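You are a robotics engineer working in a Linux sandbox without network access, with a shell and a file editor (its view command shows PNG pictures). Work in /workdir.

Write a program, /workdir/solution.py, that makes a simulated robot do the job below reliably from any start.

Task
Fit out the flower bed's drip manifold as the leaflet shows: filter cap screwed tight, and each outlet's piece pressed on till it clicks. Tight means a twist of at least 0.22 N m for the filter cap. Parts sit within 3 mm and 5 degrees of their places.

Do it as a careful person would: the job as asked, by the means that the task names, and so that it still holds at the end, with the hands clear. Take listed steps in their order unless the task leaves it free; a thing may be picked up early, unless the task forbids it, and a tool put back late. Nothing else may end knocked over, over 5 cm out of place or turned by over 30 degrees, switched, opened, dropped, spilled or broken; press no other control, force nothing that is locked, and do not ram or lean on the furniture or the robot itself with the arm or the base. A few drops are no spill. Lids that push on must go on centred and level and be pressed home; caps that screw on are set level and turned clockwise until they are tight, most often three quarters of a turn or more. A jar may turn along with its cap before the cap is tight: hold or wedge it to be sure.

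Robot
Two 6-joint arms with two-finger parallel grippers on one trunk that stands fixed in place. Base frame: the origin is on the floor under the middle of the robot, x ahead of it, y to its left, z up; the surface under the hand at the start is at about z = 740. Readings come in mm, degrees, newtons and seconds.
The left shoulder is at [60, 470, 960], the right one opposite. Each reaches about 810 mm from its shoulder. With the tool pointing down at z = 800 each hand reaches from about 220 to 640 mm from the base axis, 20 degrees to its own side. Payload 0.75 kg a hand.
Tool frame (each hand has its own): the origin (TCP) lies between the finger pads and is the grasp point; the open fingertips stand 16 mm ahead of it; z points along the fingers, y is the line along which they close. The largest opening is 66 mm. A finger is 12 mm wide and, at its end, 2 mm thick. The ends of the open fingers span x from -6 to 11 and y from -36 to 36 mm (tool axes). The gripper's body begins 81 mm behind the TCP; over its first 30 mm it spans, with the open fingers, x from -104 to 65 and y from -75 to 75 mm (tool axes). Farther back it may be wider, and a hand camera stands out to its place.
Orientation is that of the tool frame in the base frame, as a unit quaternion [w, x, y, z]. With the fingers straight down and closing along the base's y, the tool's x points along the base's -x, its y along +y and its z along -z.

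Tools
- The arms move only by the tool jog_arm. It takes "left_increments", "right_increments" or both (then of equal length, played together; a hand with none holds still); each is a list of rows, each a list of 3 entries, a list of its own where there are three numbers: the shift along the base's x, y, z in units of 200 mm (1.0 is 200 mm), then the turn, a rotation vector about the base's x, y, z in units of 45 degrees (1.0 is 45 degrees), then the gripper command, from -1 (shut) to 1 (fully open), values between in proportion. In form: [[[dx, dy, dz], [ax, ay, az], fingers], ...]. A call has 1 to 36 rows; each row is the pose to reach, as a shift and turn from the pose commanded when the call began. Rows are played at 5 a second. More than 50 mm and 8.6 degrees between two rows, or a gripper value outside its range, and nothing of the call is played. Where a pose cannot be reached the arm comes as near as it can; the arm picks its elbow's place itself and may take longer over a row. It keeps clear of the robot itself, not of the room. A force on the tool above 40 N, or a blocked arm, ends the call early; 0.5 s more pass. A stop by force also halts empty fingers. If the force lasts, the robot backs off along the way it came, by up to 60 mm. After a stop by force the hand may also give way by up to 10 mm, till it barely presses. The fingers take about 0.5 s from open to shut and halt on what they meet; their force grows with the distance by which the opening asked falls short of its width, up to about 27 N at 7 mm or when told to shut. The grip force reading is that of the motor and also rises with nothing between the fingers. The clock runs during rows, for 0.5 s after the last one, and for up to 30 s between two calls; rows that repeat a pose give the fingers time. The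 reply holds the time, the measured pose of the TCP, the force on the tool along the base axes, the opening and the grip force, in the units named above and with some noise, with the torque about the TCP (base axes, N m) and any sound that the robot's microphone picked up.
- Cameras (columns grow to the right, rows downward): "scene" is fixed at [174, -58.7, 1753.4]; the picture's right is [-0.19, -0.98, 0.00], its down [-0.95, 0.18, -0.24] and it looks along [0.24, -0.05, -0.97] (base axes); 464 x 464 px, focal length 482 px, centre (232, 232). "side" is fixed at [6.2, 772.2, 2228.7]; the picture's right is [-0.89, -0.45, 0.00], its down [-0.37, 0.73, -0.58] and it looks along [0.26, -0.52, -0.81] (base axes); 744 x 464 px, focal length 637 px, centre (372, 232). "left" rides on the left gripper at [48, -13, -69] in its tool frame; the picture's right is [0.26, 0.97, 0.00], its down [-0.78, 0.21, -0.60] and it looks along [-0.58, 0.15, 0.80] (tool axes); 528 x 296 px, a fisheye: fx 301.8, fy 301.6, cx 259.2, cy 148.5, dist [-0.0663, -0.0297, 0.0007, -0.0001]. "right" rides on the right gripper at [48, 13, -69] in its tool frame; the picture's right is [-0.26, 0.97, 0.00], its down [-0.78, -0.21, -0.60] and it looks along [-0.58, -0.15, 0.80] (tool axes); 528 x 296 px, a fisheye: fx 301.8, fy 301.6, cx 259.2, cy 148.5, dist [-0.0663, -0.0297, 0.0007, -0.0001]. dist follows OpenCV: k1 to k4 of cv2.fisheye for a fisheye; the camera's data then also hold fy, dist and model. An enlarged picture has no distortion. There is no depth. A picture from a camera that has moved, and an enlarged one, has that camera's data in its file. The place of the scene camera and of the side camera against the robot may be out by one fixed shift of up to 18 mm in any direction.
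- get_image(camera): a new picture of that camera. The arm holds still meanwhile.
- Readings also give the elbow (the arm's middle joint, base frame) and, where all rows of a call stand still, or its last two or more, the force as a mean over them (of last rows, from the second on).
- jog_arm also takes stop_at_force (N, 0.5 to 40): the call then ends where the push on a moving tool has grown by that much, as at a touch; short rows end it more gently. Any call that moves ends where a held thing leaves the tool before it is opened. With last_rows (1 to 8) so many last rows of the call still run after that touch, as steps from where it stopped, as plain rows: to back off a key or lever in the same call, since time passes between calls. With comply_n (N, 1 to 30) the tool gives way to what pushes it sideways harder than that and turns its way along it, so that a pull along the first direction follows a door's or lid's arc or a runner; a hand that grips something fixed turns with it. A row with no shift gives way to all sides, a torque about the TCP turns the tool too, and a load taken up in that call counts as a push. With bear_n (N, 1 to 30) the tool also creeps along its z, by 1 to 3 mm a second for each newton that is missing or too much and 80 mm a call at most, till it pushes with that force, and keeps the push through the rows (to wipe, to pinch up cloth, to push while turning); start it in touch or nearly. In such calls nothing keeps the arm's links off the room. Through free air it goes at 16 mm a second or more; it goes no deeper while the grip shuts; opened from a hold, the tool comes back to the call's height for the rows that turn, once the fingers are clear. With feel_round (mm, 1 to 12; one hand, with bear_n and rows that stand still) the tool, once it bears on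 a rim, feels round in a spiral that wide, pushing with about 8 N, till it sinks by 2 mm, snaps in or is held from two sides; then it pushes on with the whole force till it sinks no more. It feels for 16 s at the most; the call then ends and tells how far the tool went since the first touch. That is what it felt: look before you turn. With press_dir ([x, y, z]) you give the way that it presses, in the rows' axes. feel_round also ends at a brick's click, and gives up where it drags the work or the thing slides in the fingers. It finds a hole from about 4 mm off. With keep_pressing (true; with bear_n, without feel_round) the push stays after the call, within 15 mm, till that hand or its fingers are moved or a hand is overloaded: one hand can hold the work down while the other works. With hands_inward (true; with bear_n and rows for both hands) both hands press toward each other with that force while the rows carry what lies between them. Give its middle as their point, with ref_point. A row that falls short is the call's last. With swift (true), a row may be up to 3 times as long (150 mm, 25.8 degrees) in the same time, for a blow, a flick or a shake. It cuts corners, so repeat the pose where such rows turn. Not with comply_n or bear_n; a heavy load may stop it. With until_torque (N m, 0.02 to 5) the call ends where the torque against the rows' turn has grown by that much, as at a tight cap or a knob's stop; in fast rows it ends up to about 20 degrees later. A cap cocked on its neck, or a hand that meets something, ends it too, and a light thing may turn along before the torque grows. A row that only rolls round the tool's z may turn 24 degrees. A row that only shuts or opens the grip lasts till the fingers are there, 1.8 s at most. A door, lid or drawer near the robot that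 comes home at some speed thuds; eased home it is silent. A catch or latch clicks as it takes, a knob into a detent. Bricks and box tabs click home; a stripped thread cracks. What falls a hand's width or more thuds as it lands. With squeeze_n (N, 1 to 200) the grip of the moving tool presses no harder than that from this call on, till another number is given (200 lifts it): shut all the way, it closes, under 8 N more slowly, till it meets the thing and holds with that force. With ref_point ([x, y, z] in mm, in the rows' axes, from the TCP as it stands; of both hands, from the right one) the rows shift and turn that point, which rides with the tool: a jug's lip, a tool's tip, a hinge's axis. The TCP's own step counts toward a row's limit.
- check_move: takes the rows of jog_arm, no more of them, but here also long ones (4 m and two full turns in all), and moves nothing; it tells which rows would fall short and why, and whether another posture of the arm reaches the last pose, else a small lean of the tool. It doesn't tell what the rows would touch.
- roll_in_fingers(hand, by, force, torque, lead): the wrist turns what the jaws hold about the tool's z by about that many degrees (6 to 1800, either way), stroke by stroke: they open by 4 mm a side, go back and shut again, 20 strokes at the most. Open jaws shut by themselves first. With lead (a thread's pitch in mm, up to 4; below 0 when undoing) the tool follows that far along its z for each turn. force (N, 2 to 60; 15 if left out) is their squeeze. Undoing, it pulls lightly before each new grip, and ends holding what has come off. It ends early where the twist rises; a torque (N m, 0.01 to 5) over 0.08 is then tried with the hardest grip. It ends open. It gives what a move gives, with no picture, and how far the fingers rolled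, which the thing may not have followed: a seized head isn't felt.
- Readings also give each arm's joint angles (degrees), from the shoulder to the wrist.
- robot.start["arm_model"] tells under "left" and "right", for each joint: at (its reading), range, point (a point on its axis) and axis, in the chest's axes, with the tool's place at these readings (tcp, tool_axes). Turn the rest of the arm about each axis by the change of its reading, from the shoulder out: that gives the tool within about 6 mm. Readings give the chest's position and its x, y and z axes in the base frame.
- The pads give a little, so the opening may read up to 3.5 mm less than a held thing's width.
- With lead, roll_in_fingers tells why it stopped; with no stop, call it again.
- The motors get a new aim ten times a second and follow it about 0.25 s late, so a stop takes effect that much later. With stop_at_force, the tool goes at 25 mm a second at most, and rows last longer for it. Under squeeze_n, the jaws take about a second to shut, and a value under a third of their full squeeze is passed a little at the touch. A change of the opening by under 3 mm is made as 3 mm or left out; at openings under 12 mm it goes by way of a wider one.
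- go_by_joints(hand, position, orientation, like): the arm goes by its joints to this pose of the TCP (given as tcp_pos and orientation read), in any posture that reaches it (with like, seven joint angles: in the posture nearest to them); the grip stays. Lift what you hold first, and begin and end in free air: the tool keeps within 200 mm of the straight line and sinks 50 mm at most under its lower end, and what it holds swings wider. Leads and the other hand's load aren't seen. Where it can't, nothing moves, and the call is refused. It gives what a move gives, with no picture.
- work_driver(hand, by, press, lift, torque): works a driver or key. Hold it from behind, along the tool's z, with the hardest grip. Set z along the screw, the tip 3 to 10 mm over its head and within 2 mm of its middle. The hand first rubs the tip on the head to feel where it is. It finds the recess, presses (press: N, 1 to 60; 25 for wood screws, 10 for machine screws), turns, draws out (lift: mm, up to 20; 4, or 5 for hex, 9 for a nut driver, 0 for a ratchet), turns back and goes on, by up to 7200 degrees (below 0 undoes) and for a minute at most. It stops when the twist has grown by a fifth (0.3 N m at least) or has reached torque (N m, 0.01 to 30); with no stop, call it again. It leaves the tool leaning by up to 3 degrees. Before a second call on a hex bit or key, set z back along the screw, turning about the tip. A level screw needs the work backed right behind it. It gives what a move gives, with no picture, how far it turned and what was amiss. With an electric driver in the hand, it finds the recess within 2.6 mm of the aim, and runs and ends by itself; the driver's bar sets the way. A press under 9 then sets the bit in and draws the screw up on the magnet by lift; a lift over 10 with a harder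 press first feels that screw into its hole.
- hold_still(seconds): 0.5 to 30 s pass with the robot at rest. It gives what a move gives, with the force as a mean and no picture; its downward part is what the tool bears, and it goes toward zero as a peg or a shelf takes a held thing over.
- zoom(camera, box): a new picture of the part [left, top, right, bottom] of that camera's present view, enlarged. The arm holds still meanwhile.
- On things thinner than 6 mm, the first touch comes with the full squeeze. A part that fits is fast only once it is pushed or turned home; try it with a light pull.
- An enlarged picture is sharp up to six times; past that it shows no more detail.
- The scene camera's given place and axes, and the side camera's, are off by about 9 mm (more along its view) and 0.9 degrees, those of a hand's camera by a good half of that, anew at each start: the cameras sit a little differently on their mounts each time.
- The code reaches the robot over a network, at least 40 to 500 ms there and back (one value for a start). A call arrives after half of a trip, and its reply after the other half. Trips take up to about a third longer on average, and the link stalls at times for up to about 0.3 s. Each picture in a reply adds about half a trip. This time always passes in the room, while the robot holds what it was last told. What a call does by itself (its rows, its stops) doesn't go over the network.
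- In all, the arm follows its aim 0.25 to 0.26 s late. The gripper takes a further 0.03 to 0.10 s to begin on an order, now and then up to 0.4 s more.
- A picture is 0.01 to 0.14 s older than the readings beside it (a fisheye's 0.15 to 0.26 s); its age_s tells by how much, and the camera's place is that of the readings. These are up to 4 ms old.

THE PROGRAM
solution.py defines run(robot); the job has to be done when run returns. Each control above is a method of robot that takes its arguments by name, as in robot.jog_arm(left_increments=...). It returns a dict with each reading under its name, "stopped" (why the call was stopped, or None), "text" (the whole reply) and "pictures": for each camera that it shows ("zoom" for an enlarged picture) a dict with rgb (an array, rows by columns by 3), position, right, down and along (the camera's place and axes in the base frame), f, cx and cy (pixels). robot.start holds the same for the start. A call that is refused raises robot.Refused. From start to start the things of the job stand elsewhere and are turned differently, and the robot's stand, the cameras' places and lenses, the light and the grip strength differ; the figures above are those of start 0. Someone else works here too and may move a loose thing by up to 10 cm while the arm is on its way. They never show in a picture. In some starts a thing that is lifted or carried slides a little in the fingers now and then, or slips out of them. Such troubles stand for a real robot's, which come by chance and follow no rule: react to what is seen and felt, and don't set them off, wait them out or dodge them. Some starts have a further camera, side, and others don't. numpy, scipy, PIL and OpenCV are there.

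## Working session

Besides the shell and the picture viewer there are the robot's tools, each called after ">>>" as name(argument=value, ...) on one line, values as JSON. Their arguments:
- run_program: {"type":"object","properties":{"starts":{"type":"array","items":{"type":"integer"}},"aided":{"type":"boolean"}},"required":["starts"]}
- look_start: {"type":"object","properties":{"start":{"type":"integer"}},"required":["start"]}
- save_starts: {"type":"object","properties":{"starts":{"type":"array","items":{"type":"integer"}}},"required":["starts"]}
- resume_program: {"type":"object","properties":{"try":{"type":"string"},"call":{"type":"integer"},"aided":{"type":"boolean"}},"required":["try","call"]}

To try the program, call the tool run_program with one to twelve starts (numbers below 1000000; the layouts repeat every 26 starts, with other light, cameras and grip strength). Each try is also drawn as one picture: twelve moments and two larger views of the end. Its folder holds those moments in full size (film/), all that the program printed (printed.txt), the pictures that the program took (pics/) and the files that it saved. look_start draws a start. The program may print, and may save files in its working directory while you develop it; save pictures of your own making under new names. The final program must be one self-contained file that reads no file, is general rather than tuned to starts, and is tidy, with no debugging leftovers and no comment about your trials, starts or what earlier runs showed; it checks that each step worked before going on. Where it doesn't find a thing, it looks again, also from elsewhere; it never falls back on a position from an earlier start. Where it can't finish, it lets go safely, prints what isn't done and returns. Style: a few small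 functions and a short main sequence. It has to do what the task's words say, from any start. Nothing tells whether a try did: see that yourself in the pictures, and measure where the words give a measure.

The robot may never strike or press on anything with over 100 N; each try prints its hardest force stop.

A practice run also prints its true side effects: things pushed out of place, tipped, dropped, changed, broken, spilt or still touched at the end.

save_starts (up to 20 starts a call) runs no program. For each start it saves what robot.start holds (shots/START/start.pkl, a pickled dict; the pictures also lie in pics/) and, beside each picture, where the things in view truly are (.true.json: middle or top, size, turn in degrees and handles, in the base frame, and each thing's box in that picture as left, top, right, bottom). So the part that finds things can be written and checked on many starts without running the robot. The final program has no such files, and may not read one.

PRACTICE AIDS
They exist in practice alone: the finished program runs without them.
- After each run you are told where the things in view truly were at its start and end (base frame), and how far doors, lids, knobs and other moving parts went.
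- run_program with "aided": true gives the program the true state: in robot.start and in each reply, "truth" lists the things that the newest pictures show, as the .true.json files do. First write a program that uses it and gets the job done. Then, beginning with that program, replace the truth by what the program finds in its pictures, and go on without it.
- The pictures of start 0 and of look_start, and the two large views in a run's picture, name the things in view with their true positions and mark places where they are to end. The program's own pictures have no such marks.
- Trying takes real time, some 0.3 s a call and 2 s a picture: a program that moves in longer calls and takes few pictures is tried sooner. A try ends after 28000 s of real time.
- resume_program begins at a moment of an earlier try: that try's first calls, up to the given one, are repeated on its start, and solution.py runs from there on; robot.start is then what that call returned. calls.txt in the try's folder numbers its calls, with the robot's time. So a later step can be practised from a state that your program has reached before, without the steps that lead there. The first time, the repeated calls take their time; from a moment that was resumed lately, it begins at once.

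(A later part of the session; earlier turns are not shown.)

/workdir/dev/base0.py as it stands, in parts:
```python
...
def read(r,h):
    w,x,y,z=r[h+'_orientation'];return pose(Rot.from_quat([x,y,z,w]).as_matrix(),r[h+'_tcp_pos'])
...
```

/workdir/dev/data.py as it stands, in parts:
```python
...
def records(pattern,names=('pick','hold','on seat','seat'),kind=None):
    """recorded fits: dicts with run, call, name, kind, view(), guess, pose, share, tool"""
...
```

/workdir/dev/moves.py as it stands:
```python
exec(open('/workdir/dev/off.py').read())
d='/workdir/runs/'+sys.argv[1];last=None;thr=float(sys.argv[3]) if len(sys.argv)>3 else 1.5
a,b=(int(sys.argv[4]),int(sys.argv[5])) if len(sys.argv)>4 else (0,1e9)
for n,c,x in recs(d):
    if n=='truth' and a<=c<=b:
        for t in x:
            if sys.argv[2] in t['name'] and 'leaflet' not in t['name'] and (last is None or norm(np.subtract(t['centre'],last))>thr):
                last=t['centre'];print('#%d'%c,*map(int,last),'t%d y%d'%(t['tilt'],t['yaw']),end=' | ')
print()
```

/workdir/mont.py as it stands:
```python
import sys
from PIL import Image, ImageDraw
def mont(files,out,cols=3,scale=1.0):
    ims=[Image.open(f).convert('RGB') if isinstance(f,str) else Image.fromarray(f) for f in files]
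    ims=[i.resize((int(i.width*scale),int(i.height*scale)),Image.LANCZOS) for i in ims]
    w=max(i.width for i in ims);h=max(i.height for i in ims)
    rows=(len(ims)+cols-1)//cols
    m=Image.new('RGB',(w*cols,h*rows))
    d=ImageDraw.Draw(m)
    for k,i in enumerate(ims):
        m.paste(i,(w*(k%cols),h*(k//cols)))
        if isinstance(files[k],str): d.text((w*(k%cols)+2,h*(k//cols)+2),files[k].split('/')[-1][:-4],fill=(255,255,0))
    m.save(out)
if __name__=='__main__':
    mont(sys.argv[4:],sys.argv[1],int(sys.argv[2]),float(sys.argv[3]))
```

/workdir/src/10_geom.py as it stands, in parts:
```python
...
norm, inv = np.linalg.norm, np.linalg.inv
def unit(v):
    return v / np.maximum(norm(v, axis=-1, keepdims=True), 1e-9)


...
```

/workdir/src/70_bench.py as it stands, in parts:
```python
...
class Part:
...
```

```bash
cd /workdir && cat src/50_kin.py src/55_clear.py src/80_plan.py; cat build.py dev/dbg.py
```

```text
# ---------------------------------------------------------------- arm kinematics
def about(axis, angles):
    return turn(np.multiply.outer(angles, axis))


class Chain:
    """Waist, shoulder, elbow and a three-axis wrist; every method takes stacks of poses or angles."""

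    def __init__(self, model, chest):
        points = np.array(model["point"] + [model["tcp"]]) + chest
        self.shoulder, upper = points[1], points[3] - points[1]
        self.upper, self.fore, self.tool = norm(upper), norm(points[5] - points[3]), norm(points[7] - points[5])
        self.sense = np.sign(model["axis"][0][2]) ** np.array([1, 0, 0, 1, 0, 1])
        ahead = about(Z, model["at"][0] * self.sense[0]) @ X
        self.crook = np.degrees(np.arctan2(upper @ ahead, upper[2])) - model["at"][1]
        self.limits = np.delete(model["range"], 2, 0).T

    def links(self, angles):
        """The elbow's place, the wrist's place and the forearm's axes."""
        q = (angles * self.sense).T
        elbow = self.shoulder + about(Z, q[0]) @ about(Y, q[1] + self.crook) @ Z * self.upper
        forearm = about(Z, q[0]) @ about(Y, q[1] + q[2])
        return elbow, elbow + forearm @ Z * self.fore, forearm

    def pose(self, angles):
        q, (_, wrist, forearm) = (angles * self.sense).T, self.links(angles)
        pose = np.zeros(wrist.shape[:-1] + (4, 4)) + np.eye(4)
        pose[..., :3, :3] = forearm @ about(Z, q[3]) @ about(Y, q[4]) @ about(Z, q[5])
        pose[..., :3, 3] = wrist + pose[..., :3, 2] * self.tool
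        return pose

    def angles(self, pose):
        """The joint angles for a pose, elbow up and wrist bent down; NaN where it is out of reach."""
        x, y, z = (pose[..., :3, 3] - self.tool * pose[..., :3, 2] - self.shoulder).T
        cosine = (x * x + y * y + z * z - self.upper ** 2 - self.fore ** 2) / (2 * self.upper * self.fore)
        bend = np.arccos(np.clip(cosine, -1, 1))
        lean = np.arctan2(np.hypot(x, y), z) - np.arctan2(np.sin(bend), self.upper / self.fore + np.cos(bend))
        waist, lean, bend = np.degrees([np.arctan2(y, x), lean, bend])
        w = np.swapaxes(about(Z, waist) @ about(Y, lean + bend), -1, -2) @ pose[..., :3, :3]
        wrist = np.degrees([np.arctan2(w[..., 1, 2], w[..., 0, 2]), np.arccos(np.clip(w[..., 2, 2], -1, 1)),
                            np.arctan2(w[..., 2, 1], -w[..., 2, 0])])
        angles = np.stack([waist, lean - self.crook, bend + self.crook, *wrist], -1) * self.sense
        return np.where((cosine < 1)[..., None], angles, np.nan)


# ---------------------------------------------------------------- keeping clear of things
FINGER_TIP = np.array([(x, y, z) for i, j in product((0, 1), repeat=2) for x, y, z in (
    ((-0.4, 9.5)[i], (0, 2.1)[j], 16), ((-12, 15.9)[i], (3.3, 16.2)[j], -16))])
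FINGER_ROOT = np.vstack([box((-25, 21), (4, 25), [-34]), box((-31, 31), (5, 27), (-48, -58))])


def grid(xs, ys, zs, step):
    return box(*(np.linspace(a, b, int((b - a) / step) + 2) for a, b in (xs, ys, zs)))


def both_fingers(points, opening):
    return [(points + Y * opening / 2) * (1, side, 1) for side in (1, -1)]


FINGER_POINTS = np.vstack([
    box(np.linspace(np.interp(z, (-45, -16, 16), (-32, -14, -0.4)), np.interp(z, (-52, -38, 16), (31, 22, 9.5)), 4),
        (np.interp(z, (-34, 16), (5, 0)), np.interp(z, (-40, 16), (27, 2.1))), [z])
    for z in (16, 10, 4, -3, -11, -20, -30, -41, -53)])
HAND_POINTS = np.vstack([
    grid((-22, 26), (-75, 75), (-105, -80), 26), grid((-30, 32), (-32, 32), (-230, -110), 45),
    apply(frame(turn(30 * Y), (-102, 0, -90)), grid((0, 46), (-22, 22), (-26, 0), 27)),
    apply(frame(turn(-36 * Y), (48, 0, -69)), grid((-8, 9), (-22, 22), (-16, 0), 18))])


@dataclass
class Obstacle:
    """A box (three half sizes) or a cylinder (radius and half length) around a pose."""
    pose: np.ndarray
    half: tuple

    def distance(self, points):
        local = abs(apply(inv(self.pose), points))
        if len(self.half) == 2:
            local = np.stack([np.hypot(local[..., 0], local[..., 1]), local[..., 2]], -1)
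        beyond = local - self.half
        return norm(np.maximum(beyond, 0), axis=-1) + np.minimum(beyond.max(-1), 0)


def room(poses, points, obstacles, table=True):
    """For each pose, the least distance of the points that ride with it from the obstacles."""
    placed = np.einsum("nij,pj->npi", poses[:, :3, :3], points) + poses[:, None, :3, 3]
    least = placed[..., 2].min(1) - TABLE if table else np.full(len(poses), 999.0)
    reach = norm(points, axis=1).max() + 60
    for obstacle in obstacles:
        near = obstacle.distance(poses[:, :3, 3]) < reach
        least[near] = np.minimum(least[near], obstacle.distance(placed[near]).min(1))
    return least


def hand_room(poses, opening, obstacles):
    """The hand's clearance; its body wants 3 mm more than the fingers, which may go down to the table."""
    fingers = np.vstack(both_fingers(FINGER_POINTS, opening))
    return np.minimum(room(poses, HAND_POINTS, obstacles) - 3, room(poses, fingers, obstacles, table=False))


# ---------------------------------------------------------------- choosing grasps
LOOK_HEIGHT = 40
PINCHES = ((1, PAD, 0), (0.7, np.array([4.5, 0, 13]), 2))    # liking, point of the pads, height over the waist


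@dataclass
class Plan:
    """Which arm goes to what tool pose at what opening, and where it lays a part down that it cannot fit."""
    merit: float
    arm: Arm = None
    pose: np.ndarray = None
    opening: float = OPEN
    stopover: np.ndarray = None


def best(plans):
    return max([Plan(0), *plans], key=lambda plan: plan.merit)


def all_round(pose, step):
    return np.array([spin(angle * Z, pose[:3, 3]) @ pose for angle in range(0, 360, step)])


def merit(arm, poses, opening, obstacles, heights=(0, LOOK_HEIGHT)):
    """How well each tool pose suits, 1 at best; below 0 if it is blocked or out of reach at one of the heights."""
    ease = np.tanh(np.min([arm.leeway(arm.angles(raised(poses, height))) for height in heights], 0) / 16)
    clear = np.full(len(poses), -1.0)
    if (ease > 0).any():
        clear[ease > 0] = np.tanh(hand_room(poses[ease > 0], min(opening, OPEN), obstacles) / 7)
    return np.where(clear > 0, ease * clear, clear)


def off_floor(poses, floor):
    """Tool poses, raised if need be so that the fingertips go no lower than what a part rests on."""
    poses = poses.copy()
    lowest = (poses[..., 2, :3] @ box((-1, 10), [0], [16]).T).min(-1)
    poses[..., 2, 3] = np.maximum(poses[..., 2, 3], floor - lowest)
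    return poses


def seat_choice(arm, load, seat, obstacles):
    """The best way to have a held part on its seat."""
    kind = load.kind
    poses = all_round(raised(seat, kind.stages[-1]), 3) @ inv(load.pose)
    scores = merit(arm, poses, 2 * kind.radius + 1, obstacles, (0, kind.entry - kind.stages[-1] + 12))
    return Plan(scores.max(), arm, raised(poses[scores.argmax()], -kind.stages[-1]))


def fitting_holds(arms, kind, seat, obstacles):
    """Each arm and hold (the part's pose in the tool's frame) with which the part can be fitted, and how well."""
    holds = []
    for arm, slant, (liking, pad, up) in product(arms, kind.slants, PINCHES):
        hold = frame(turn((slant - 180) * Y), pad) @ shift(-(kind.waist + up) * Z)
        liking *= 1 - abs(slant - kind.slants[0]) / 110
        holds.append((liking * seat_choice(arm, Part(kind, hold), seat, obstacles).merit, arm, hold))
    top = max(hold[0] for hold in holds)
    if top <= 0:
        raise Setback("no arm reaches the seat of the " + kind.name)
    return [hold for hold in holds if hold[0] > top / 4]


def direct_plan(part, holds, obstacles):
    """The best way to take the part as it lies and fit it."""
    poses = [part.pose] + [part.reversed] * (part.kind is SCREEN)
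    poses, plans = all_round(part.pose, 6) if part.stands else np.array(poses), []
    for (score, arm, hold), spare in product(sorted(holds, key=lambda hold: -hold[0]), (24, 12)):
        if score > best(plans).merit:
            picks = off_floor(poses @ inv(hold), part.floor)
            scores = score * (0.8 + spare / 120) * merit(arm, picks, part.kind.width + spare, obstacles)
            plans.append(Plan(scores.max(), arm, picks[scores.argmax()], part.kind.width + spare))
    return best(plans)


def any_grasps(arms, part, obstacles):
    """The best ways to lift the part at all, from each side and at each tilt."""
    kind, grasps = part.kind, []
    for side, tilts in product(range(0, 360, 30), ((0, 12, -12), (22, 30, 36, 42, 47, 52), (-22, -30, -36, -42))):
        likings, picks, opening = [], [], 0
        for yaw, tilt, (liking, pad, up) in product(range(side - 15, side + 15, 5), tilts, PINCHES):
            point = apply(part.pose, (kind.waist + up) * Z) if part.pose[2, 2] > 0.7 else part.middle
            rotation = turn((heading(part.pose[:3, 2]) + yaw) * Z) @ turn((180 - tilt) * Y)
            skew, across = (0, 1) if part.stands else abs(turn(yaw * Z)[1, :2])
            width = kind.length * skew + 2 * kind.radius * across
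            if width < OPEN - 11:
                likings.append(liking * (1 - 0.4 * skew - 0.9 * skew * across) * (1 - abs(tilt) / 150))
                picks.append(frame(rotation, point - rotation @ pad))
                opening = max(opening, width + 14)
        for arm in arms if picks else []:
            picks = off_floor(np.array(picks), part.floor)
            scores = likings * merit(arm, picks, opening, obstacles)
            grasps.append(Plan(scores.max(), arm, picks[scores.argmax()], opening))
    return sorted(grasps, key=lambda grasp: -grasp.merit)


def free_poses(kind, tilt, obstacles):
    """Poses of a part at free places on the table, twelve turns at each."""
    spots = box(range(270, 640, 45), range(-495, 496, 45), [TABLE + 10])
    spots = spots[np.min([obstacle.distance(spots) for obstacle in obstacles], 0) > 55]
    return np.array([resting(kind, spot, tilt, yaw) for spot in spots for yaw in range(0, 360, 30)])


def stopover_plan(part, grasps, holds, obstacles):
    """The best way to lay the part where an arm can then take it and fit it."""
    kind, tilt = part.kind, 0 if part.pose[2, 2] > 0.7 else 90
    poses = free_poses(kind, tilt, obstacles)
    onward = np.zeros(len(poses))
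    for score, arm, hold in sorted(holds, key=lambda hold: -hold[0]):
        todo = (onward < 0.8 * score) & ((poses @ inv(hold))[:, 2, 2] < -0.6)
        if todo.any():
            onward[todo] = np.maximum(onward[todo], score * merit(arm, poses[todo] @ inv(hold), kind.width + 24, obstacles))
    onward = onward.reshape(-1, 12)
    onward = ndimage.uniform_filter1d(onward, 3, mode="wrap") if tilt else np.repeat(onward.max(1), 12)
    onward = onward.ravel() * (1 - norm(poses[:, :3, 3] - part.middle, axis=1) / 2000)
    good, plans = np.flatnonzero(onward > onward.max() / 3), []
    for grasp in grasps:
        good = good[grasp.merit * onward[good] > 1.1 * best(plans).merit]
        if not len(good):
            break
        stops = poses[good] @ inv(part.facing(grasp.pose)) @ grasp.pose
        scores = grasp.merit * onward[good] * merit(grasp.arm, stops, grasp.opening, obstacles)
        plans.append(Plan(scores.max(), grasp.arm, grasp.pose, grasp.opening, stops[scores.argmax()]))
    return best(plans)


def choose_plan(bench, part, seat):
    obstacles = bench.obstacles(but=part)
    holds = fitting_holds(bench.arms, part.kind, bench.manifold @ seat.pose, obstacles)
    plan = direct_plan(part, holds, obstacles)
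    if plan.merit < 0.45 * max(hold[0] for hold in holds):
        other = stopover_plan(part, any_grasps(bench.arms, part, obstacles), holds, obstacles)
        plan = other if 0.55 * other.merit > plan.merit else plan
    if plan.merit <= 0:
        raise Setback("no arm can take the " + part.kind.name)
    return plan
import sys,glob,re
arg=sys.argv[1] if len(sys.argv)>1 else ''
s=''.join(open(f).read() for f in sorted(glob.glob('/workdir/src/*.py')))
if arg=='final':
    s=''.join(l for l in s.splitlines(True) if not l.strip().startswith('DBG'))
else:
    if arg: s+='\n\n'+open(arg).read()
    s+=open('/workdir/dev/dbg.py').read()
compile(s,'solution.py','exec')
open('/workdir/solution.py','w').write(s)


import pickle, time, os
np.set_printoptions(precision=2, suppress=True, linewidth=250, legacy='1.25')
_LOG = open('log.txt', 'w'); _REC = open('rec.pkl', 'wb'); _S = {'t': 0, 'call': 0, 'fit': None}
def _f(x):
    return '%.2f' % x if isinstance(x, (float, np.floating)) else str(x).replace('array', '')
def DBG(*a):
    print('#%d %.0fs' % (_S['call'], _S['t']), *map(_f, a), file=_LOG, flush=True)
def DBG_SAVE(name, x):
    pickle.dump((name, _S['call'], x), _REC); _REC.flush()
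def DBG_FIT(view, shape, guess, res, terms, support, ch):
    res.dbg = (view, terms[3], support, ch, guess)
def DBG_IMG(name, *results):
    results = [r for r in results if hasattr(r, 'dbg')]
    if not results: return
    view = results[0].dbg[0]; im = np.clip(view.rgb * 1.2, 0, 255).astype(np.uint8)
    for r in results:
        for q, s in zip(np.round(r.dbg[1]).astype(int), r.dbg[2]): im[q[1], q[0]] = (0, 255, 255) if s > .4 else (255, 0, 255)
    cv2.imwrite('d%04d_%s.jpg' % (_S['call'], name.replace(' ', '_')), im[..., ::-1], [cv2.IMWRITE_JPEG_QUALITY, 92, cv2.IMWRITE_JPEG_SAMPLING_FACTOR, cv2.IMWRITE_JPEG_SAMPLING_FACTOR_444])
    DBG_SAVE('img', (name, view.pose, [(r.dbg[4], r.pose, r.share) for r in results], np.packbits(view.free)))
def DBG_NOTE(arm, r):
    _S['t'] = r['time']; h = arm.side
    DBG_SAVE('note', (h, r['time'], getattr(arm, 'order', None), arm.reading, r.get(h + '_mean force', r[h + '_wrist_force']), r[h + '_moment'], arm.width, r['stopped']))
    extra = [l for l in r['text'].split('\n') if not l.startswith(('time', 'left_', 'right_', 'chest', 'left joints allow', 'right joints allow', 'stops so far'))]
    if extra: DBG('TEXT', h, extra)
def DBG_FOLLOW(arm, path, pull, miss):
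    DBG('   mv', arm.side[0], len(path), arm.pose(path[-1])[:3, 3].round(1), 'err', (arm.pose()[:3, 3] - arm.pose(path[-1])[:3, 3]).round(1), 'miss', miss, 'pull', pull[-1].round(1), 'bias', arm.bias, 'band', arm.band)
class _Counted:
    def __init__(s, robot): s._r = robot; s.start = robot.start; s.Refused = robot.Refused
    def __getattr__(s, k):
        def call(**kw):
            _S['call'] += 1
            r = getattr(s._r, k)(**kw)
            if r.get('truth'): _S['truth'] = r['truth']; DBG_SAVE('truth', r['truth'])
            return r
        return call
def TRUTH(name):
    return [(t['centre'], t['tilt'], t['yaw']) for t in _S.get('truth', []) if t['name'] in name]
_run = run
def run(robot):
    t = time.time()
    try: _run(_Counted(robot))
    finally: DBG('real', time.time() - t, 'cpu', time.process_time())
def DBG_LOOK(arm, at):
    arm.look(at, 50); DBG('LOOK', [(t['name'], t['centre'], t['tilt'], t['yaw']) for t in _S.get('truth', []) if norm(np.subtract(t['centre'], at)[:2]) < 15])
def DIFF(a, b, pivot):
    d = inv(pivot) @ b @ inv(a) @ pivot
    return np.r_[d[:3, 3], turn_of(d[:3, :3])].round(1)
def DBG_LEAFLET(bench):
    v = bench.look("scene", apply(bench.leaflet @ LEAFLET_FACE, (141, 0, 0)), 230)
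    q = v.project(apply(bench.leaflet @ LEAFLET_FACE, [(282, 211, 0), (282, -211, 0), (0, -211, 0), (0, 211, 0)]))
    H = cv2.getPerspectiveTransform(q.astype(np.float32), np.float32([(0, 0), (480, 0), (480, 320), (0, 320)]))
    cv2.imwrite('leaflet.png', cv2.warpPerspective(np.clip(v.rgb * 1.2, 0, 255).astype(np.uint8), H, (480, 320))[..., ::-1])
```

```bash
cd /workdir && grep -v " mv " runs/021_start25/log.txt | grep -n -i -E "ring|SETBACK" | head -60; cat dev/show.py
```

```text
28:#49 127s recognise [498.6 188.1 754. ] [(0.85, 'sealing ring', ([0., 0., 1.]))]
46:#82 201s PLAN sealing ring left 0.57 False
47:#84 209s pick sealing ring 0.81 [ 0.8 -0.8  1.9  0.   0.   0. ]
48:#92 227s hold sealing ring 0.47 125.87 [ 4.2 -0.5  7.9 -0.3  7.7 -1.7] width 40.70 0.10
50:#96 235s hold sealing ring 0.01 3.49 [ 0.8  0.   0.3 -0.7  1.   0.3] width 40.70 0.10
51:#96 235s SETBACK the sealing ring is not seen in the fingers
56:#111 262s recognise [498.57 183.57 754.  ] [(0.84, 'sealing ring', ([0., 0., 1.]))]
61:#115 262s PLAN sealing ring left 0.57 False
62:#117 282s pick sealing ring 0.81 [ 0.5 -0.9  2.2  0.   0.   0. ]
63:#123 296s hold sealing ring 0.44 116.51 [ 5.4 -0.1 12.   2.   5.3 -0.5] width 40.70 0.10
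65:#127 304s hold sealing ring 0.00 0.86 [-0.3  0.1 -0.1 -0.1 -0.2  0.1] width 40.70 0.10
66:#127 304s SETBACK the sealing ring is not seen in the fingers
71:#142 335s recognise [497.74 184.55 754.  ] [(0.85, 'sealing ring', ([0., 0., 1.]))]
76:#146 335s PLAN sealing ring left 0.57 False
77:#148 355s pick sealing ring 0.81 [ 1.  -0.7  1.8  0.   0.   0. ]
78:#156 373s hold sealing ring 0.62 162.65 [ 8.7 -1.6  7.1 -3.2  8.3 -3.6] width 40.70 0.00
80:#161 386s hold sealing ring 0.00 0.00 [ 0.  0. -0. -0. -0. -0.] width 40.70 0.10
81:#161 386s SETBACK the sealing ring is not seen in the fingers
86:#175 415s recognise [498.08 182.52 754.  ] [(0.87, 'sealing ring', ([0., 0., 1.]))]
91:#179 415s PLAN sealing ring left 0.57 False
92:#181 435s pick sealing ring 0.81 [ 0.9 -0.7  1.9  0.   0.   0. ]
93:#188 451s hold sealing ring 0.43 114.62 [10.2 -0.5  7.5  0.5  8.3 -1.3] width 40.70 0.00
95:#193 464s hold sealing ring 0.00 0.00 [-0.  0. -0. -0. -0.  0.] width 40.70 0.00
96:#193 464s SETBACK the sealing ring is not seen in the fingers
101:#207 493s recognise [499.18 185.87 754.  ] [(0.85, 'sealing ring', ([0., 0., 1.]))]
106:#211 493s PLAN sealing ring left 0.57 False
107:#213 514s pick sealing ring 0.81 [ 0.7 -0.6  1.7  0.   0.   0. ]
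108:#221 532s hold sealing ring 0.62 161.39 [ 7.8 -1.5  4.9 -2.9  8.  -3.2] width 40.70 0.00
110:#226 544s hold sealing ring 0.00 0.00 [ 0.  0.  0.  0.  0. -0.] width 40.70 0.00
111:#226 544s SETBACK the sealing ring is not seen in the fingers
116:#240 574s recognise [499.14 185.81 754.  ] [(0.85, 'sealing ring', ([0., 0., 1.]))]
121:#244 574s PLAN sealing ring left 0.57 False
122:#246 594s pick sealing ring 0.82 [ 0.7 -0.8  1.8  0.   0.   0. ]
123:#253 610s hold sealing ring 0.43 112.04 [ 8.4 -0.8  8.1  0.9  7.9 -1.8] width 40.70 0.00
125:#258 622s hold sealing ring 0.00 0.00 [-0.  0.  0.  0.  0.  0.] width 40.70 0.10
126:#258 622s SETBACK the sealing ring is not seen in the fingers
131:#272 652s recognise [501.03 187.11 754.  ] [(0.87, 'sealing ring', ([0., 0., 1.]))]
136:#276 652s PLAN sealing ring left 0.57 False
137:#278 672s pick sealing ring 0.81 [ 0.9 -0.7  2.2  0.   0.   0. ]
138:#285 687s hold sealing ring 0.70 160.73 [-2.1 -0.4 -0.9 -0.8  0.8  0.1] width 40.90 0.60
140:#289 698s hold sealing ring 0.71 163.96 [ 0.  -0.1  0.   0.2 -0.1  0.5] width 40.90 0.90
141:#291 705s lower sealing ring [-0.08  0.03  0.08] w 45.50
142:#292 707s lower sealing ring [0.1  0.6  0.83] w 45.50
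143:#293 707s hold sealing ring 0.46 108.67 [ 0.5 -0.3 -1.7 -0.5  0.9  0.2] width 45.50 18.40
147:#299 716s on seat sealing ring 0.73 132.68 [-0.4  0.8 -0.  -0.7  0.3  0. ]
exec(open('/workdir/dev/off.py').read())
fs=[]
for a in sys.argv[3:]:
    if '_start' in a: P=picsof('/workdir/runs/'+a)
    else: fs.append(P[min(P,key=lambda c:abs(c-int(a)-.1))])
mont(fs,'/workdir/v/a.png',int(sys.argv[1]),float(sys.argv[2]))
```

```bash
cd /workdir && grep -h -E "hold sealing|pick sealing" runs/01[89]_*/log.txt runs/021_start{4,15,19}/log.txt | cut -c1-150; ls runs/021_start25 | head -60 | tr '\n' ' '
```

```text
#80 185s pick sealing ring 0.93 [ 0.3 -0.3 -0.4  0.   0.   0. ]
#87 200s hold sealing ring 0.96 234.89 [ 1.7 -0.  -0.2 -0.5 -0.3 -0.4] width 41.20
#91 209s hold sealing ring 0.95 231.99 [ 0.  -0.   0.9  0.2  0.1 -0.4] width 41.20
#98 222s hold sealing ring 0.77 195.09 [ 0.3 -0.3 -1.2 -0.4  1.4 -0.1] width 46.50
#83 209s pick sealing ring 0.89 [-0.8 -0.3  1.7  0.   0.   0. ]
#89 223s hold sealing ring 0.94 234.09 [-0.8  0.   0.9 -0.9 -0.9  0. ] width 41.20
#91 230s hold sealing ring 0.95 232.60 [-0.   0.   0.1  0.1 -0.2  0.2] width 41.20
#100 260s pick sealing ring 0.81 [-1.   0.8 -2.   0.  -0.   0. ]
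#107 276s hold sealing ring 0.66 179.79 [8.6 1.  4.  0.1 7.  2.8] width 41.00
#111 285s hold sealing ring 0.01 2.82 [-0.4  0.  -0.2 -0.1 -2.   0. ] width 41.00
#133 331s pick sealing ring 0.00 [0. 0. 0. 0. 0. 0.]
#152 365s pick sealing ring 0.86 [ 1.3 -0.2  0.7  0.   0.   0. ]
#158 379s hold sealing ring 0.91 214.69 [-1.3 -0.1  0.6  0.5 -0.8 -0.2] width 41.20
#163 390s hold sealing ring 0.89 208.48 [-0.  -0.   0.1  0.  -0.2 -0.4] width 41.20
#169 404s hold sealing ring 0.64 151.27 [ 0.8  0.2 -1.7 -0.1  0.7 -0.1] width 46.40
#124 310s pick sealing ring 0.92 [2.6 0.3 1.3 0.  0.  0. ]
#131 325s hold sealing ring 0.92 220.46 [-1.3  0.1  0.7 -0.6 -1.   0.2] width 39.50 0.80
#136 341s hold sealing ring 0.90 213.52 [ 0.   0.  -0.   0.1  0.1  0.1] width 39.50 0.70
#143 354s hold sealing ring 0.72 173.42 [ 0.7 -0.4 -1.4 -0.4  1.6 -0.1] width 46.70 31.80
#82 210s pick sealing ring 0.86 [-0.9  0.3  1.1  0.   0.   0. ]
#89 225s hold sealing ring 0.80 189.61 [-0.8 -0.1 -0.6 -0.9 -1.3  2.1] width 40.80 0.40
#91 232s hold sealing ring 0.80 189.02 [-0.1 -0.   0.1  0.2 -0.   2.5] width 40.80 1.10
#100 262s pick sealing ring 0.67 [-0.7  1.  -1.2  0.  -0.  -0. ]
#106 276s hold sealing ring 0.84 198.41 [-0.5 -0.5  0.8 -3.5 -0.7 -0.7] width 41.20 1.00
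#110 286s hold sealing ring 0.84 201.87 [ 0.1 -0.  -0.3 -0.   0.  -0.7] width 41.20 1.00
#116 299s hold sealing ring 0.55 129.33 [ 0.7  0.2 -1.4 -0.3  0.6  0.3] width 46.80 33.00
#111 265s pick sealing ring 0.84 [ 0.6 -0.8  0.3  0.   0.   0. ]
#117 278s hold sealing ring 0.73 171.86 [ 0.4 -0.2 -0.4 -0.9 -0.8  1.5] width 40.70 0.70
#122 290s hold sealing ring 0.76 182.87 [ 0.1 -0.1 -0.   0.5  0.1  1.5] width 40.70 1.20
#128 302s hold sealing ring 0.54 126.66 [ 0.6 -0.2 -1.6  0.1  2.5 -0.4] width 46.00 19.50
#93 225s pick sealing ring 0.83 [ 0.2  1.  -0.6  0.   0.   0. ]
#101 242s hold sealing ring 0.81 197.69 [ 0.5 -0.  -0.3  0.3 -1.3  2.2] width 40.90 1.40
#105 251s hold sealing ring 0.84 198.41 [ 0.  -0.   0.   0.4 -0.   2.5] width 40.90 0.80
#111 262s hold sealing ring 0.53 125.00 [ 0.9 -0.4 -2.4 -0.2  3.1 -0.2] width 46.00 32.90
#86 224s pick sealing ring 0.85 [0.2 0.2 0.3 0.  0.  0. ]
#95 243s hold sealing ring 0.68 164.73 [ 2.  -0.4 -1.3 -0.6  1.1  0.4] width 40.70 0.40
#99 253s hold sealing ring 0.70 167.27 [ 0.  -0.   0.3  0.7 -2.4  0.8] width 40.70 0.90
#104 263s hold sealing ring 0.63 151.39 [ 0.4 -0.3 -1.7 -0.4  4.1 -0.5] width 45.50 22.60
calls.txt d0057_pick.jpg d0063_hold.jpg d0066_seat.jpg d0067_hold.jpg d0076_hold.jpg d0081_seat.jpg d0082_on_seat.jpg d0084_pick.jpg d0092_hold.jpg d0095_seat.jpg d0096_hold.jpg d0117_pick.jpg d0123_hold.jpg d0126_seat.jpg d0127_hold.jpg d0148_pick.jpg d0156_hold.jpg d0160_seat.jpg d0161_hold.jpg d0181_pick.jpg d0188_hold.jpg d0192_seat.jpg d0193_hold.jpg d0213_pick.jpg d0221_hold.jpg d0225_seat.jpg d0226_hold.jpg d0246_pick.jpg d0253_hold.jpg d0257_seat.jpg d0258_hold.jpg d0278_pick.jpg d0285_hold.jpg d0288_seat.jpg d0289_hold.jpg d0293_hold.jpg d0298_seat.jpg d0299_on_seat.jpg d0304_pick.jpg d0311_hold.jpg d0314_seat.jpg d0315_hold.jpg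 d0323_hold.jpg d0331_seat.jpg d0332_on_seat.jpg d0512_seat.jpg d0513_on_seat.jpg d0518_pick.jpg d0524_hold.jpg d0526_hold.jpg d0532_pick.jpg d0540_hold.jpg d0543_seat.jpg d0544_hold.jpg d0548_hold.jpg d0553_seat.jpg d0554_on_seat.jpg d0562_pick.jpg d0568_hold.jpg 
```

```bash
cd /workdir && R=runs/021_start25; python3 mont.py v/a.png 3 0.7 $R/d0084_pick.jpg $R/d0092_hold.jpg $R/d0156_hold.jpg $R/d0278_pick.jpg $R/d0285_hold.jpg $R/d0293_hold.jpg; awk '/^#8[2-9] |^#9[0-2] |^#27[89] |^#28[0-5] /' $R/log.txt | cut -c1-130; python3 dev/moves.py 021_start25 ring 0.3 80 95
```

```text
#82 201s on seat filter screen 0.80 112.57 [ 0.3  0.4 -0.1  1.  -0.7 -0. ]
#82 201s PLAN sealing ring left 0.57 False
#83 209s    mv l 23 [501.5 191.2 797.8] err [-0.2  0.2  0.2] miss [ 0.02  0.06 -0.07 -0.01 -0.02 -0.21] pull [ 1.  1. -1.  1. -1. 
#84 209s pick sealing ring 0.81 [ 0.8 -0.8  1.9  0.   0.   0. ]
#85 212s    mv l 3 [502.4 190.4 781.7] err [ 1.  -0.2  0.6] miss [ 0.03  0.06 -0.   -0.12  0.2   0.03] pull [ 1.  1. -1.  1. -1. -
#86 214s    mv l 5 [502.4 190.4 759.7] err [1.8 0.3 1.3] miss [ 0.  0.  0.  0.  0. -0.] pull [ 0.  1. -1.  1. -1. -1.] bias [ 0.01
#87 216s    mv l 1 [502.4 190.4 759.7] err [0.8 0.6 0.5] miss [ 0.    0.   -0.06  0.26  0.   -0.37] pull [ 0.  0.  1.  1.  0. -1.]
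#88 218s    mv l 1 [502.4 190.4 759.7] err [0.5 0.  1. ] miss [ 0.    0.07  0.    0.06 -0.11  0.19] pull [ 0.  1. -0.  1.  1. -1.]
#91 227s    mv l 3 [502.4 190.4 779.7] err [ 0.8 -0.7 -0. ] miss [-0.   -0.12  0.22 -0.07 -0.    0.06] pull [ 0. -1.  1. -1.  1.  
#92 227s hold sealing ring 0.47 125.87 [ 4.2 -0.5  7.9 -0.3  7.7 -1.7] width 40.70 0.10
#278 672s pick sealing ring 0.81 [ 0.9 -0.7  2.2  0.   0.   0. ]
#279 674s    mv l 3 [504.6 189.9 781.9] err [ 0.5 -0.4 -0.2] miss [-0.01 -0.   -0.06 -0.16  0.25  0.33] pull [ 1.  1. -1.  1. -1. 
#280 677s    mv l 5 [504.6 189.9 759.9] err [ 0.9 -0.4  0.6] miss [-0.  0.  0.  0.  0. -0.] pull [-0.  1. -1.  1. -1. -1.] bias [ 
#281 679s    mv l 1 [504.6 189.9 759.9] err [ 0.  -0.6  0.6] miss [-0.04 -0.    0.18  0.03 -0.   -0.02] pull [-1.  0.  1.  1.  0. 
#284 687s    mv l 4 [504.6 189.9 779.9] err [-0.7 -0.3 -1.1] miss [-0.    0.05 -0.39 -0.26  0.44  0.03] pull [-0. -1.  1. -1.  1. 
#285 687s hold sealing ring 0.70 160.73 [-2.1 -0.4 -0.9 -0.8  0.8  0.1] width 40.90 0.60
#80 494 190 744 t0 y67 | #90 495 186 744 t0 y57 | 
```

View /workdir/v/a.png

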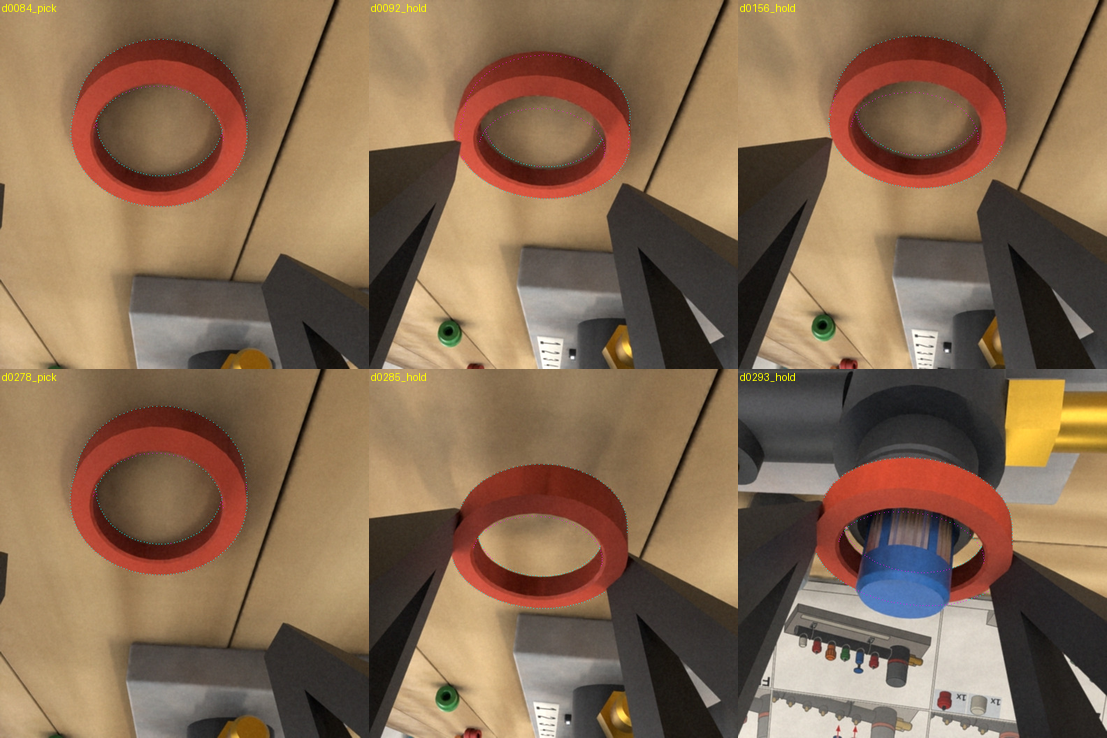

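```bash
cd /workdir && R=runs/021_start25; grep -E "mount|calibrated|^#[0-9]+ [0-9]+s pick " $R/log.txt | cut -c1-330; cat dev/data.py | head -50; sed -n 84,93p $R/calls.txt | cut -c1-300
```

```text
#9 29s mount left 0.88 [ 42.63 -16.14 -65.11]
#12 34s mount left 0.82 [ 42.55 -16.37 -65.12]
#15 41s mount left 0.97 [ 42.54 -16.39 -65.  ]
#28 81s mount right 0.92 [ 47.2   15.61 -64.84]
#41 127s calibrated [545.59 -56.97 740.  ] -89.49 [([-0.11, -0.21,  0.05,  1.51, -2.02,  1.66]), ([-1.69, -0.09, -0.18,  3.49,  0.07,  1.81])] [([-1.23,  0.32,  0.71]), ([-0.9 ,  0.26,  0.54])] [0.44 0.31 0.76 1.49 0.39 0.31]
#57 153s pick filter screen 0.70 [ 1.7 -0.4  0.9  0.   0.   0. ]
#84 209s pick sealing ring 0.81 [ 0.8 -0.8  1.9  0.   0.   0. ]
#117 282s pick sealing ring 0.81 [ 0.5 -0.9  2.2  0.   0.   0. ]
#148 355s pick sealing ring 0.81 [ 1.  -0.7  1.8  0.   0.   0. ]
#181 435s pick sealing ring 0.81 [ 0.9 -0.7  1.9  0.   0.   0. ]
#213 514s pick sealing ring 0.81 [ 0.7 -0.6  1.7  0.   0.   0. ]
#246 594s pick sealing ring 0.82 [ 0.7 -0.8  1.8  0.   0.   0. ]
#278 672s pick sealing ring 0.81 [ 0.9 -0.7  2.2  0.   0.   0. ]
#304 740s pick filter cap 0.84 [ 0.7 -0.2  0.8  0.   0.   0. ]
#518 1147s pick red dripper 0.91 [-0.3  0.6  0.8  0.   0.  -0.1]
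#532 1181s pick red dripper 0.96 [ 0.3  3.5 -1.  -0.  -0.  -0.1]
#562 1252s pick sprayer 0.95 [ 1.   1.   0.6  0.  -0.  -0.1]
#593 1326s pick green dripper 0.92 [-0.2  0.9 -0.   0.   0.  -0.3]
#632 1413s pick bubbler 0.97 [ 0.5  0.2  0.9 -0.   0.  -0.3]
#662 1483s pick red dripper 0.96 [ 1.1  0.6  0.6 -0.  -0.  -0.1]
#677 1522s pick red dripper 0.97 [-0.1 -1.8 -0.2 -0.  -0.  -0.1]
#704 1586s pick stopper 0.96 [-0.1  0.6  1.1  0.   0.   0. ]
exec(open('/workdir/dev/off.py').read())
def records(pattern,names=('pick','hold','on seat','seat'),kind=None):
    """recorded fits: dicts with run, call, name, kind, view(), guess, pose, share, tool"""
    out=[]
    for d in sorted(glob.glob('/workdir/runs/'+pattern)):
        if not os.path.exists(d+'/log.txt'): continue
        P=picsof(d);lines={}
        for l in open(d+'/log.txt'):
            if l.startswith('#'): lines.setdefault(int(l.split()[0][1:]),[]).append(l)
        woods={};side=None;tr=None;width=0
        for name,call,x in recs(d):
            if name=='note': side=x[0];width=x[6]
            if name=='truth': tr=x
            if name!='img' or x[0] not in names: continue
            k=[k for k in KINDS if any(' %s %s '%(x[0],k.name) in l for l in lines.get(call,[]))]
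            k=k[0] if k else None
            if kind and k not in kind: continue
            def view(d=d,f=P[call],x=x,side=side,woods=woods):
                if side not in woods: woods[side]=wood_colour(np.array(Image.open(d+'/pics/000_%s.png'%side).convert('RGB')))
                p=json.load(open(f[:-4]+'.json'));p['rgb']=np.array(Image.open(f).convert('RGB'))
                v=View(p,woods[side],x[1]);v.free=np.unpackbits(x[3])[:v.free.size].reshape(v.free.shape);v.raw=p['rgb'];return v
            out.append(dict(run=d.split('/')[-1],call=call,name=x[0],kind=k,view=view,cam=x[1],guess=x[2][0][0],pose=x[2][0][1],share=x[2][0][2],side=side,truth=tr,width=width))
    return out
import os,json
from PIL import Image
84 209.2 s zoom
85 211.7 s jog_arm
86 214.5 s jog_arm
87 216.4 s jog_arm
88 218.4 s jog_arm
89 219.3 s jog_arm
90 224.2 s jog_arm
91 226.6 s jog_arm
92 226.8 s zoom
93 232.6 s jog_arm
```

```bash
cd /workdir && cat > /tmp/a.py <<'E'
exec(open('/workdir/dev/data.py').read())
for r in records('02[01]*',names=('pick',))+records('019*',names=('pick',)):
    k=r['kind']; p=Part(k,r['pose']); g=Part(k,r['guess'])
    t=min(r['truth'],key=lambda t:norm(np.array(t.get('centre',[0,0,0]))-p.middle))
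    print(r['run'],r['call'],r['side'][0],k.name[:10].ljust(10),'guess',(g.middle-t['centre']).round(1),'seen',(p.middle-t['centre']).round(1),'floor',round(g.floor,1),round(p.floor,1),'sight',unit(p.middle-r['cam'][:3,3]).round(2))
E
python3 /tmp/a.py
```

```text
Traceback (most recent call last):
  File "/tmp/a.py", line 2, in <module>
    for r in records('02[01]*',names=('pick',))+records('019*',names=('pick',)):
             ~~~~~~~^^^^^^^^^^^^^^^^^^^^^^^^^^^
  File "<string>", line 11, in records
  File "<string>", line 57, in recs
FileNotFoundError: [Errno 2] No such file or directory: '/workdir/runs/020_start16/rec.pkl'
```

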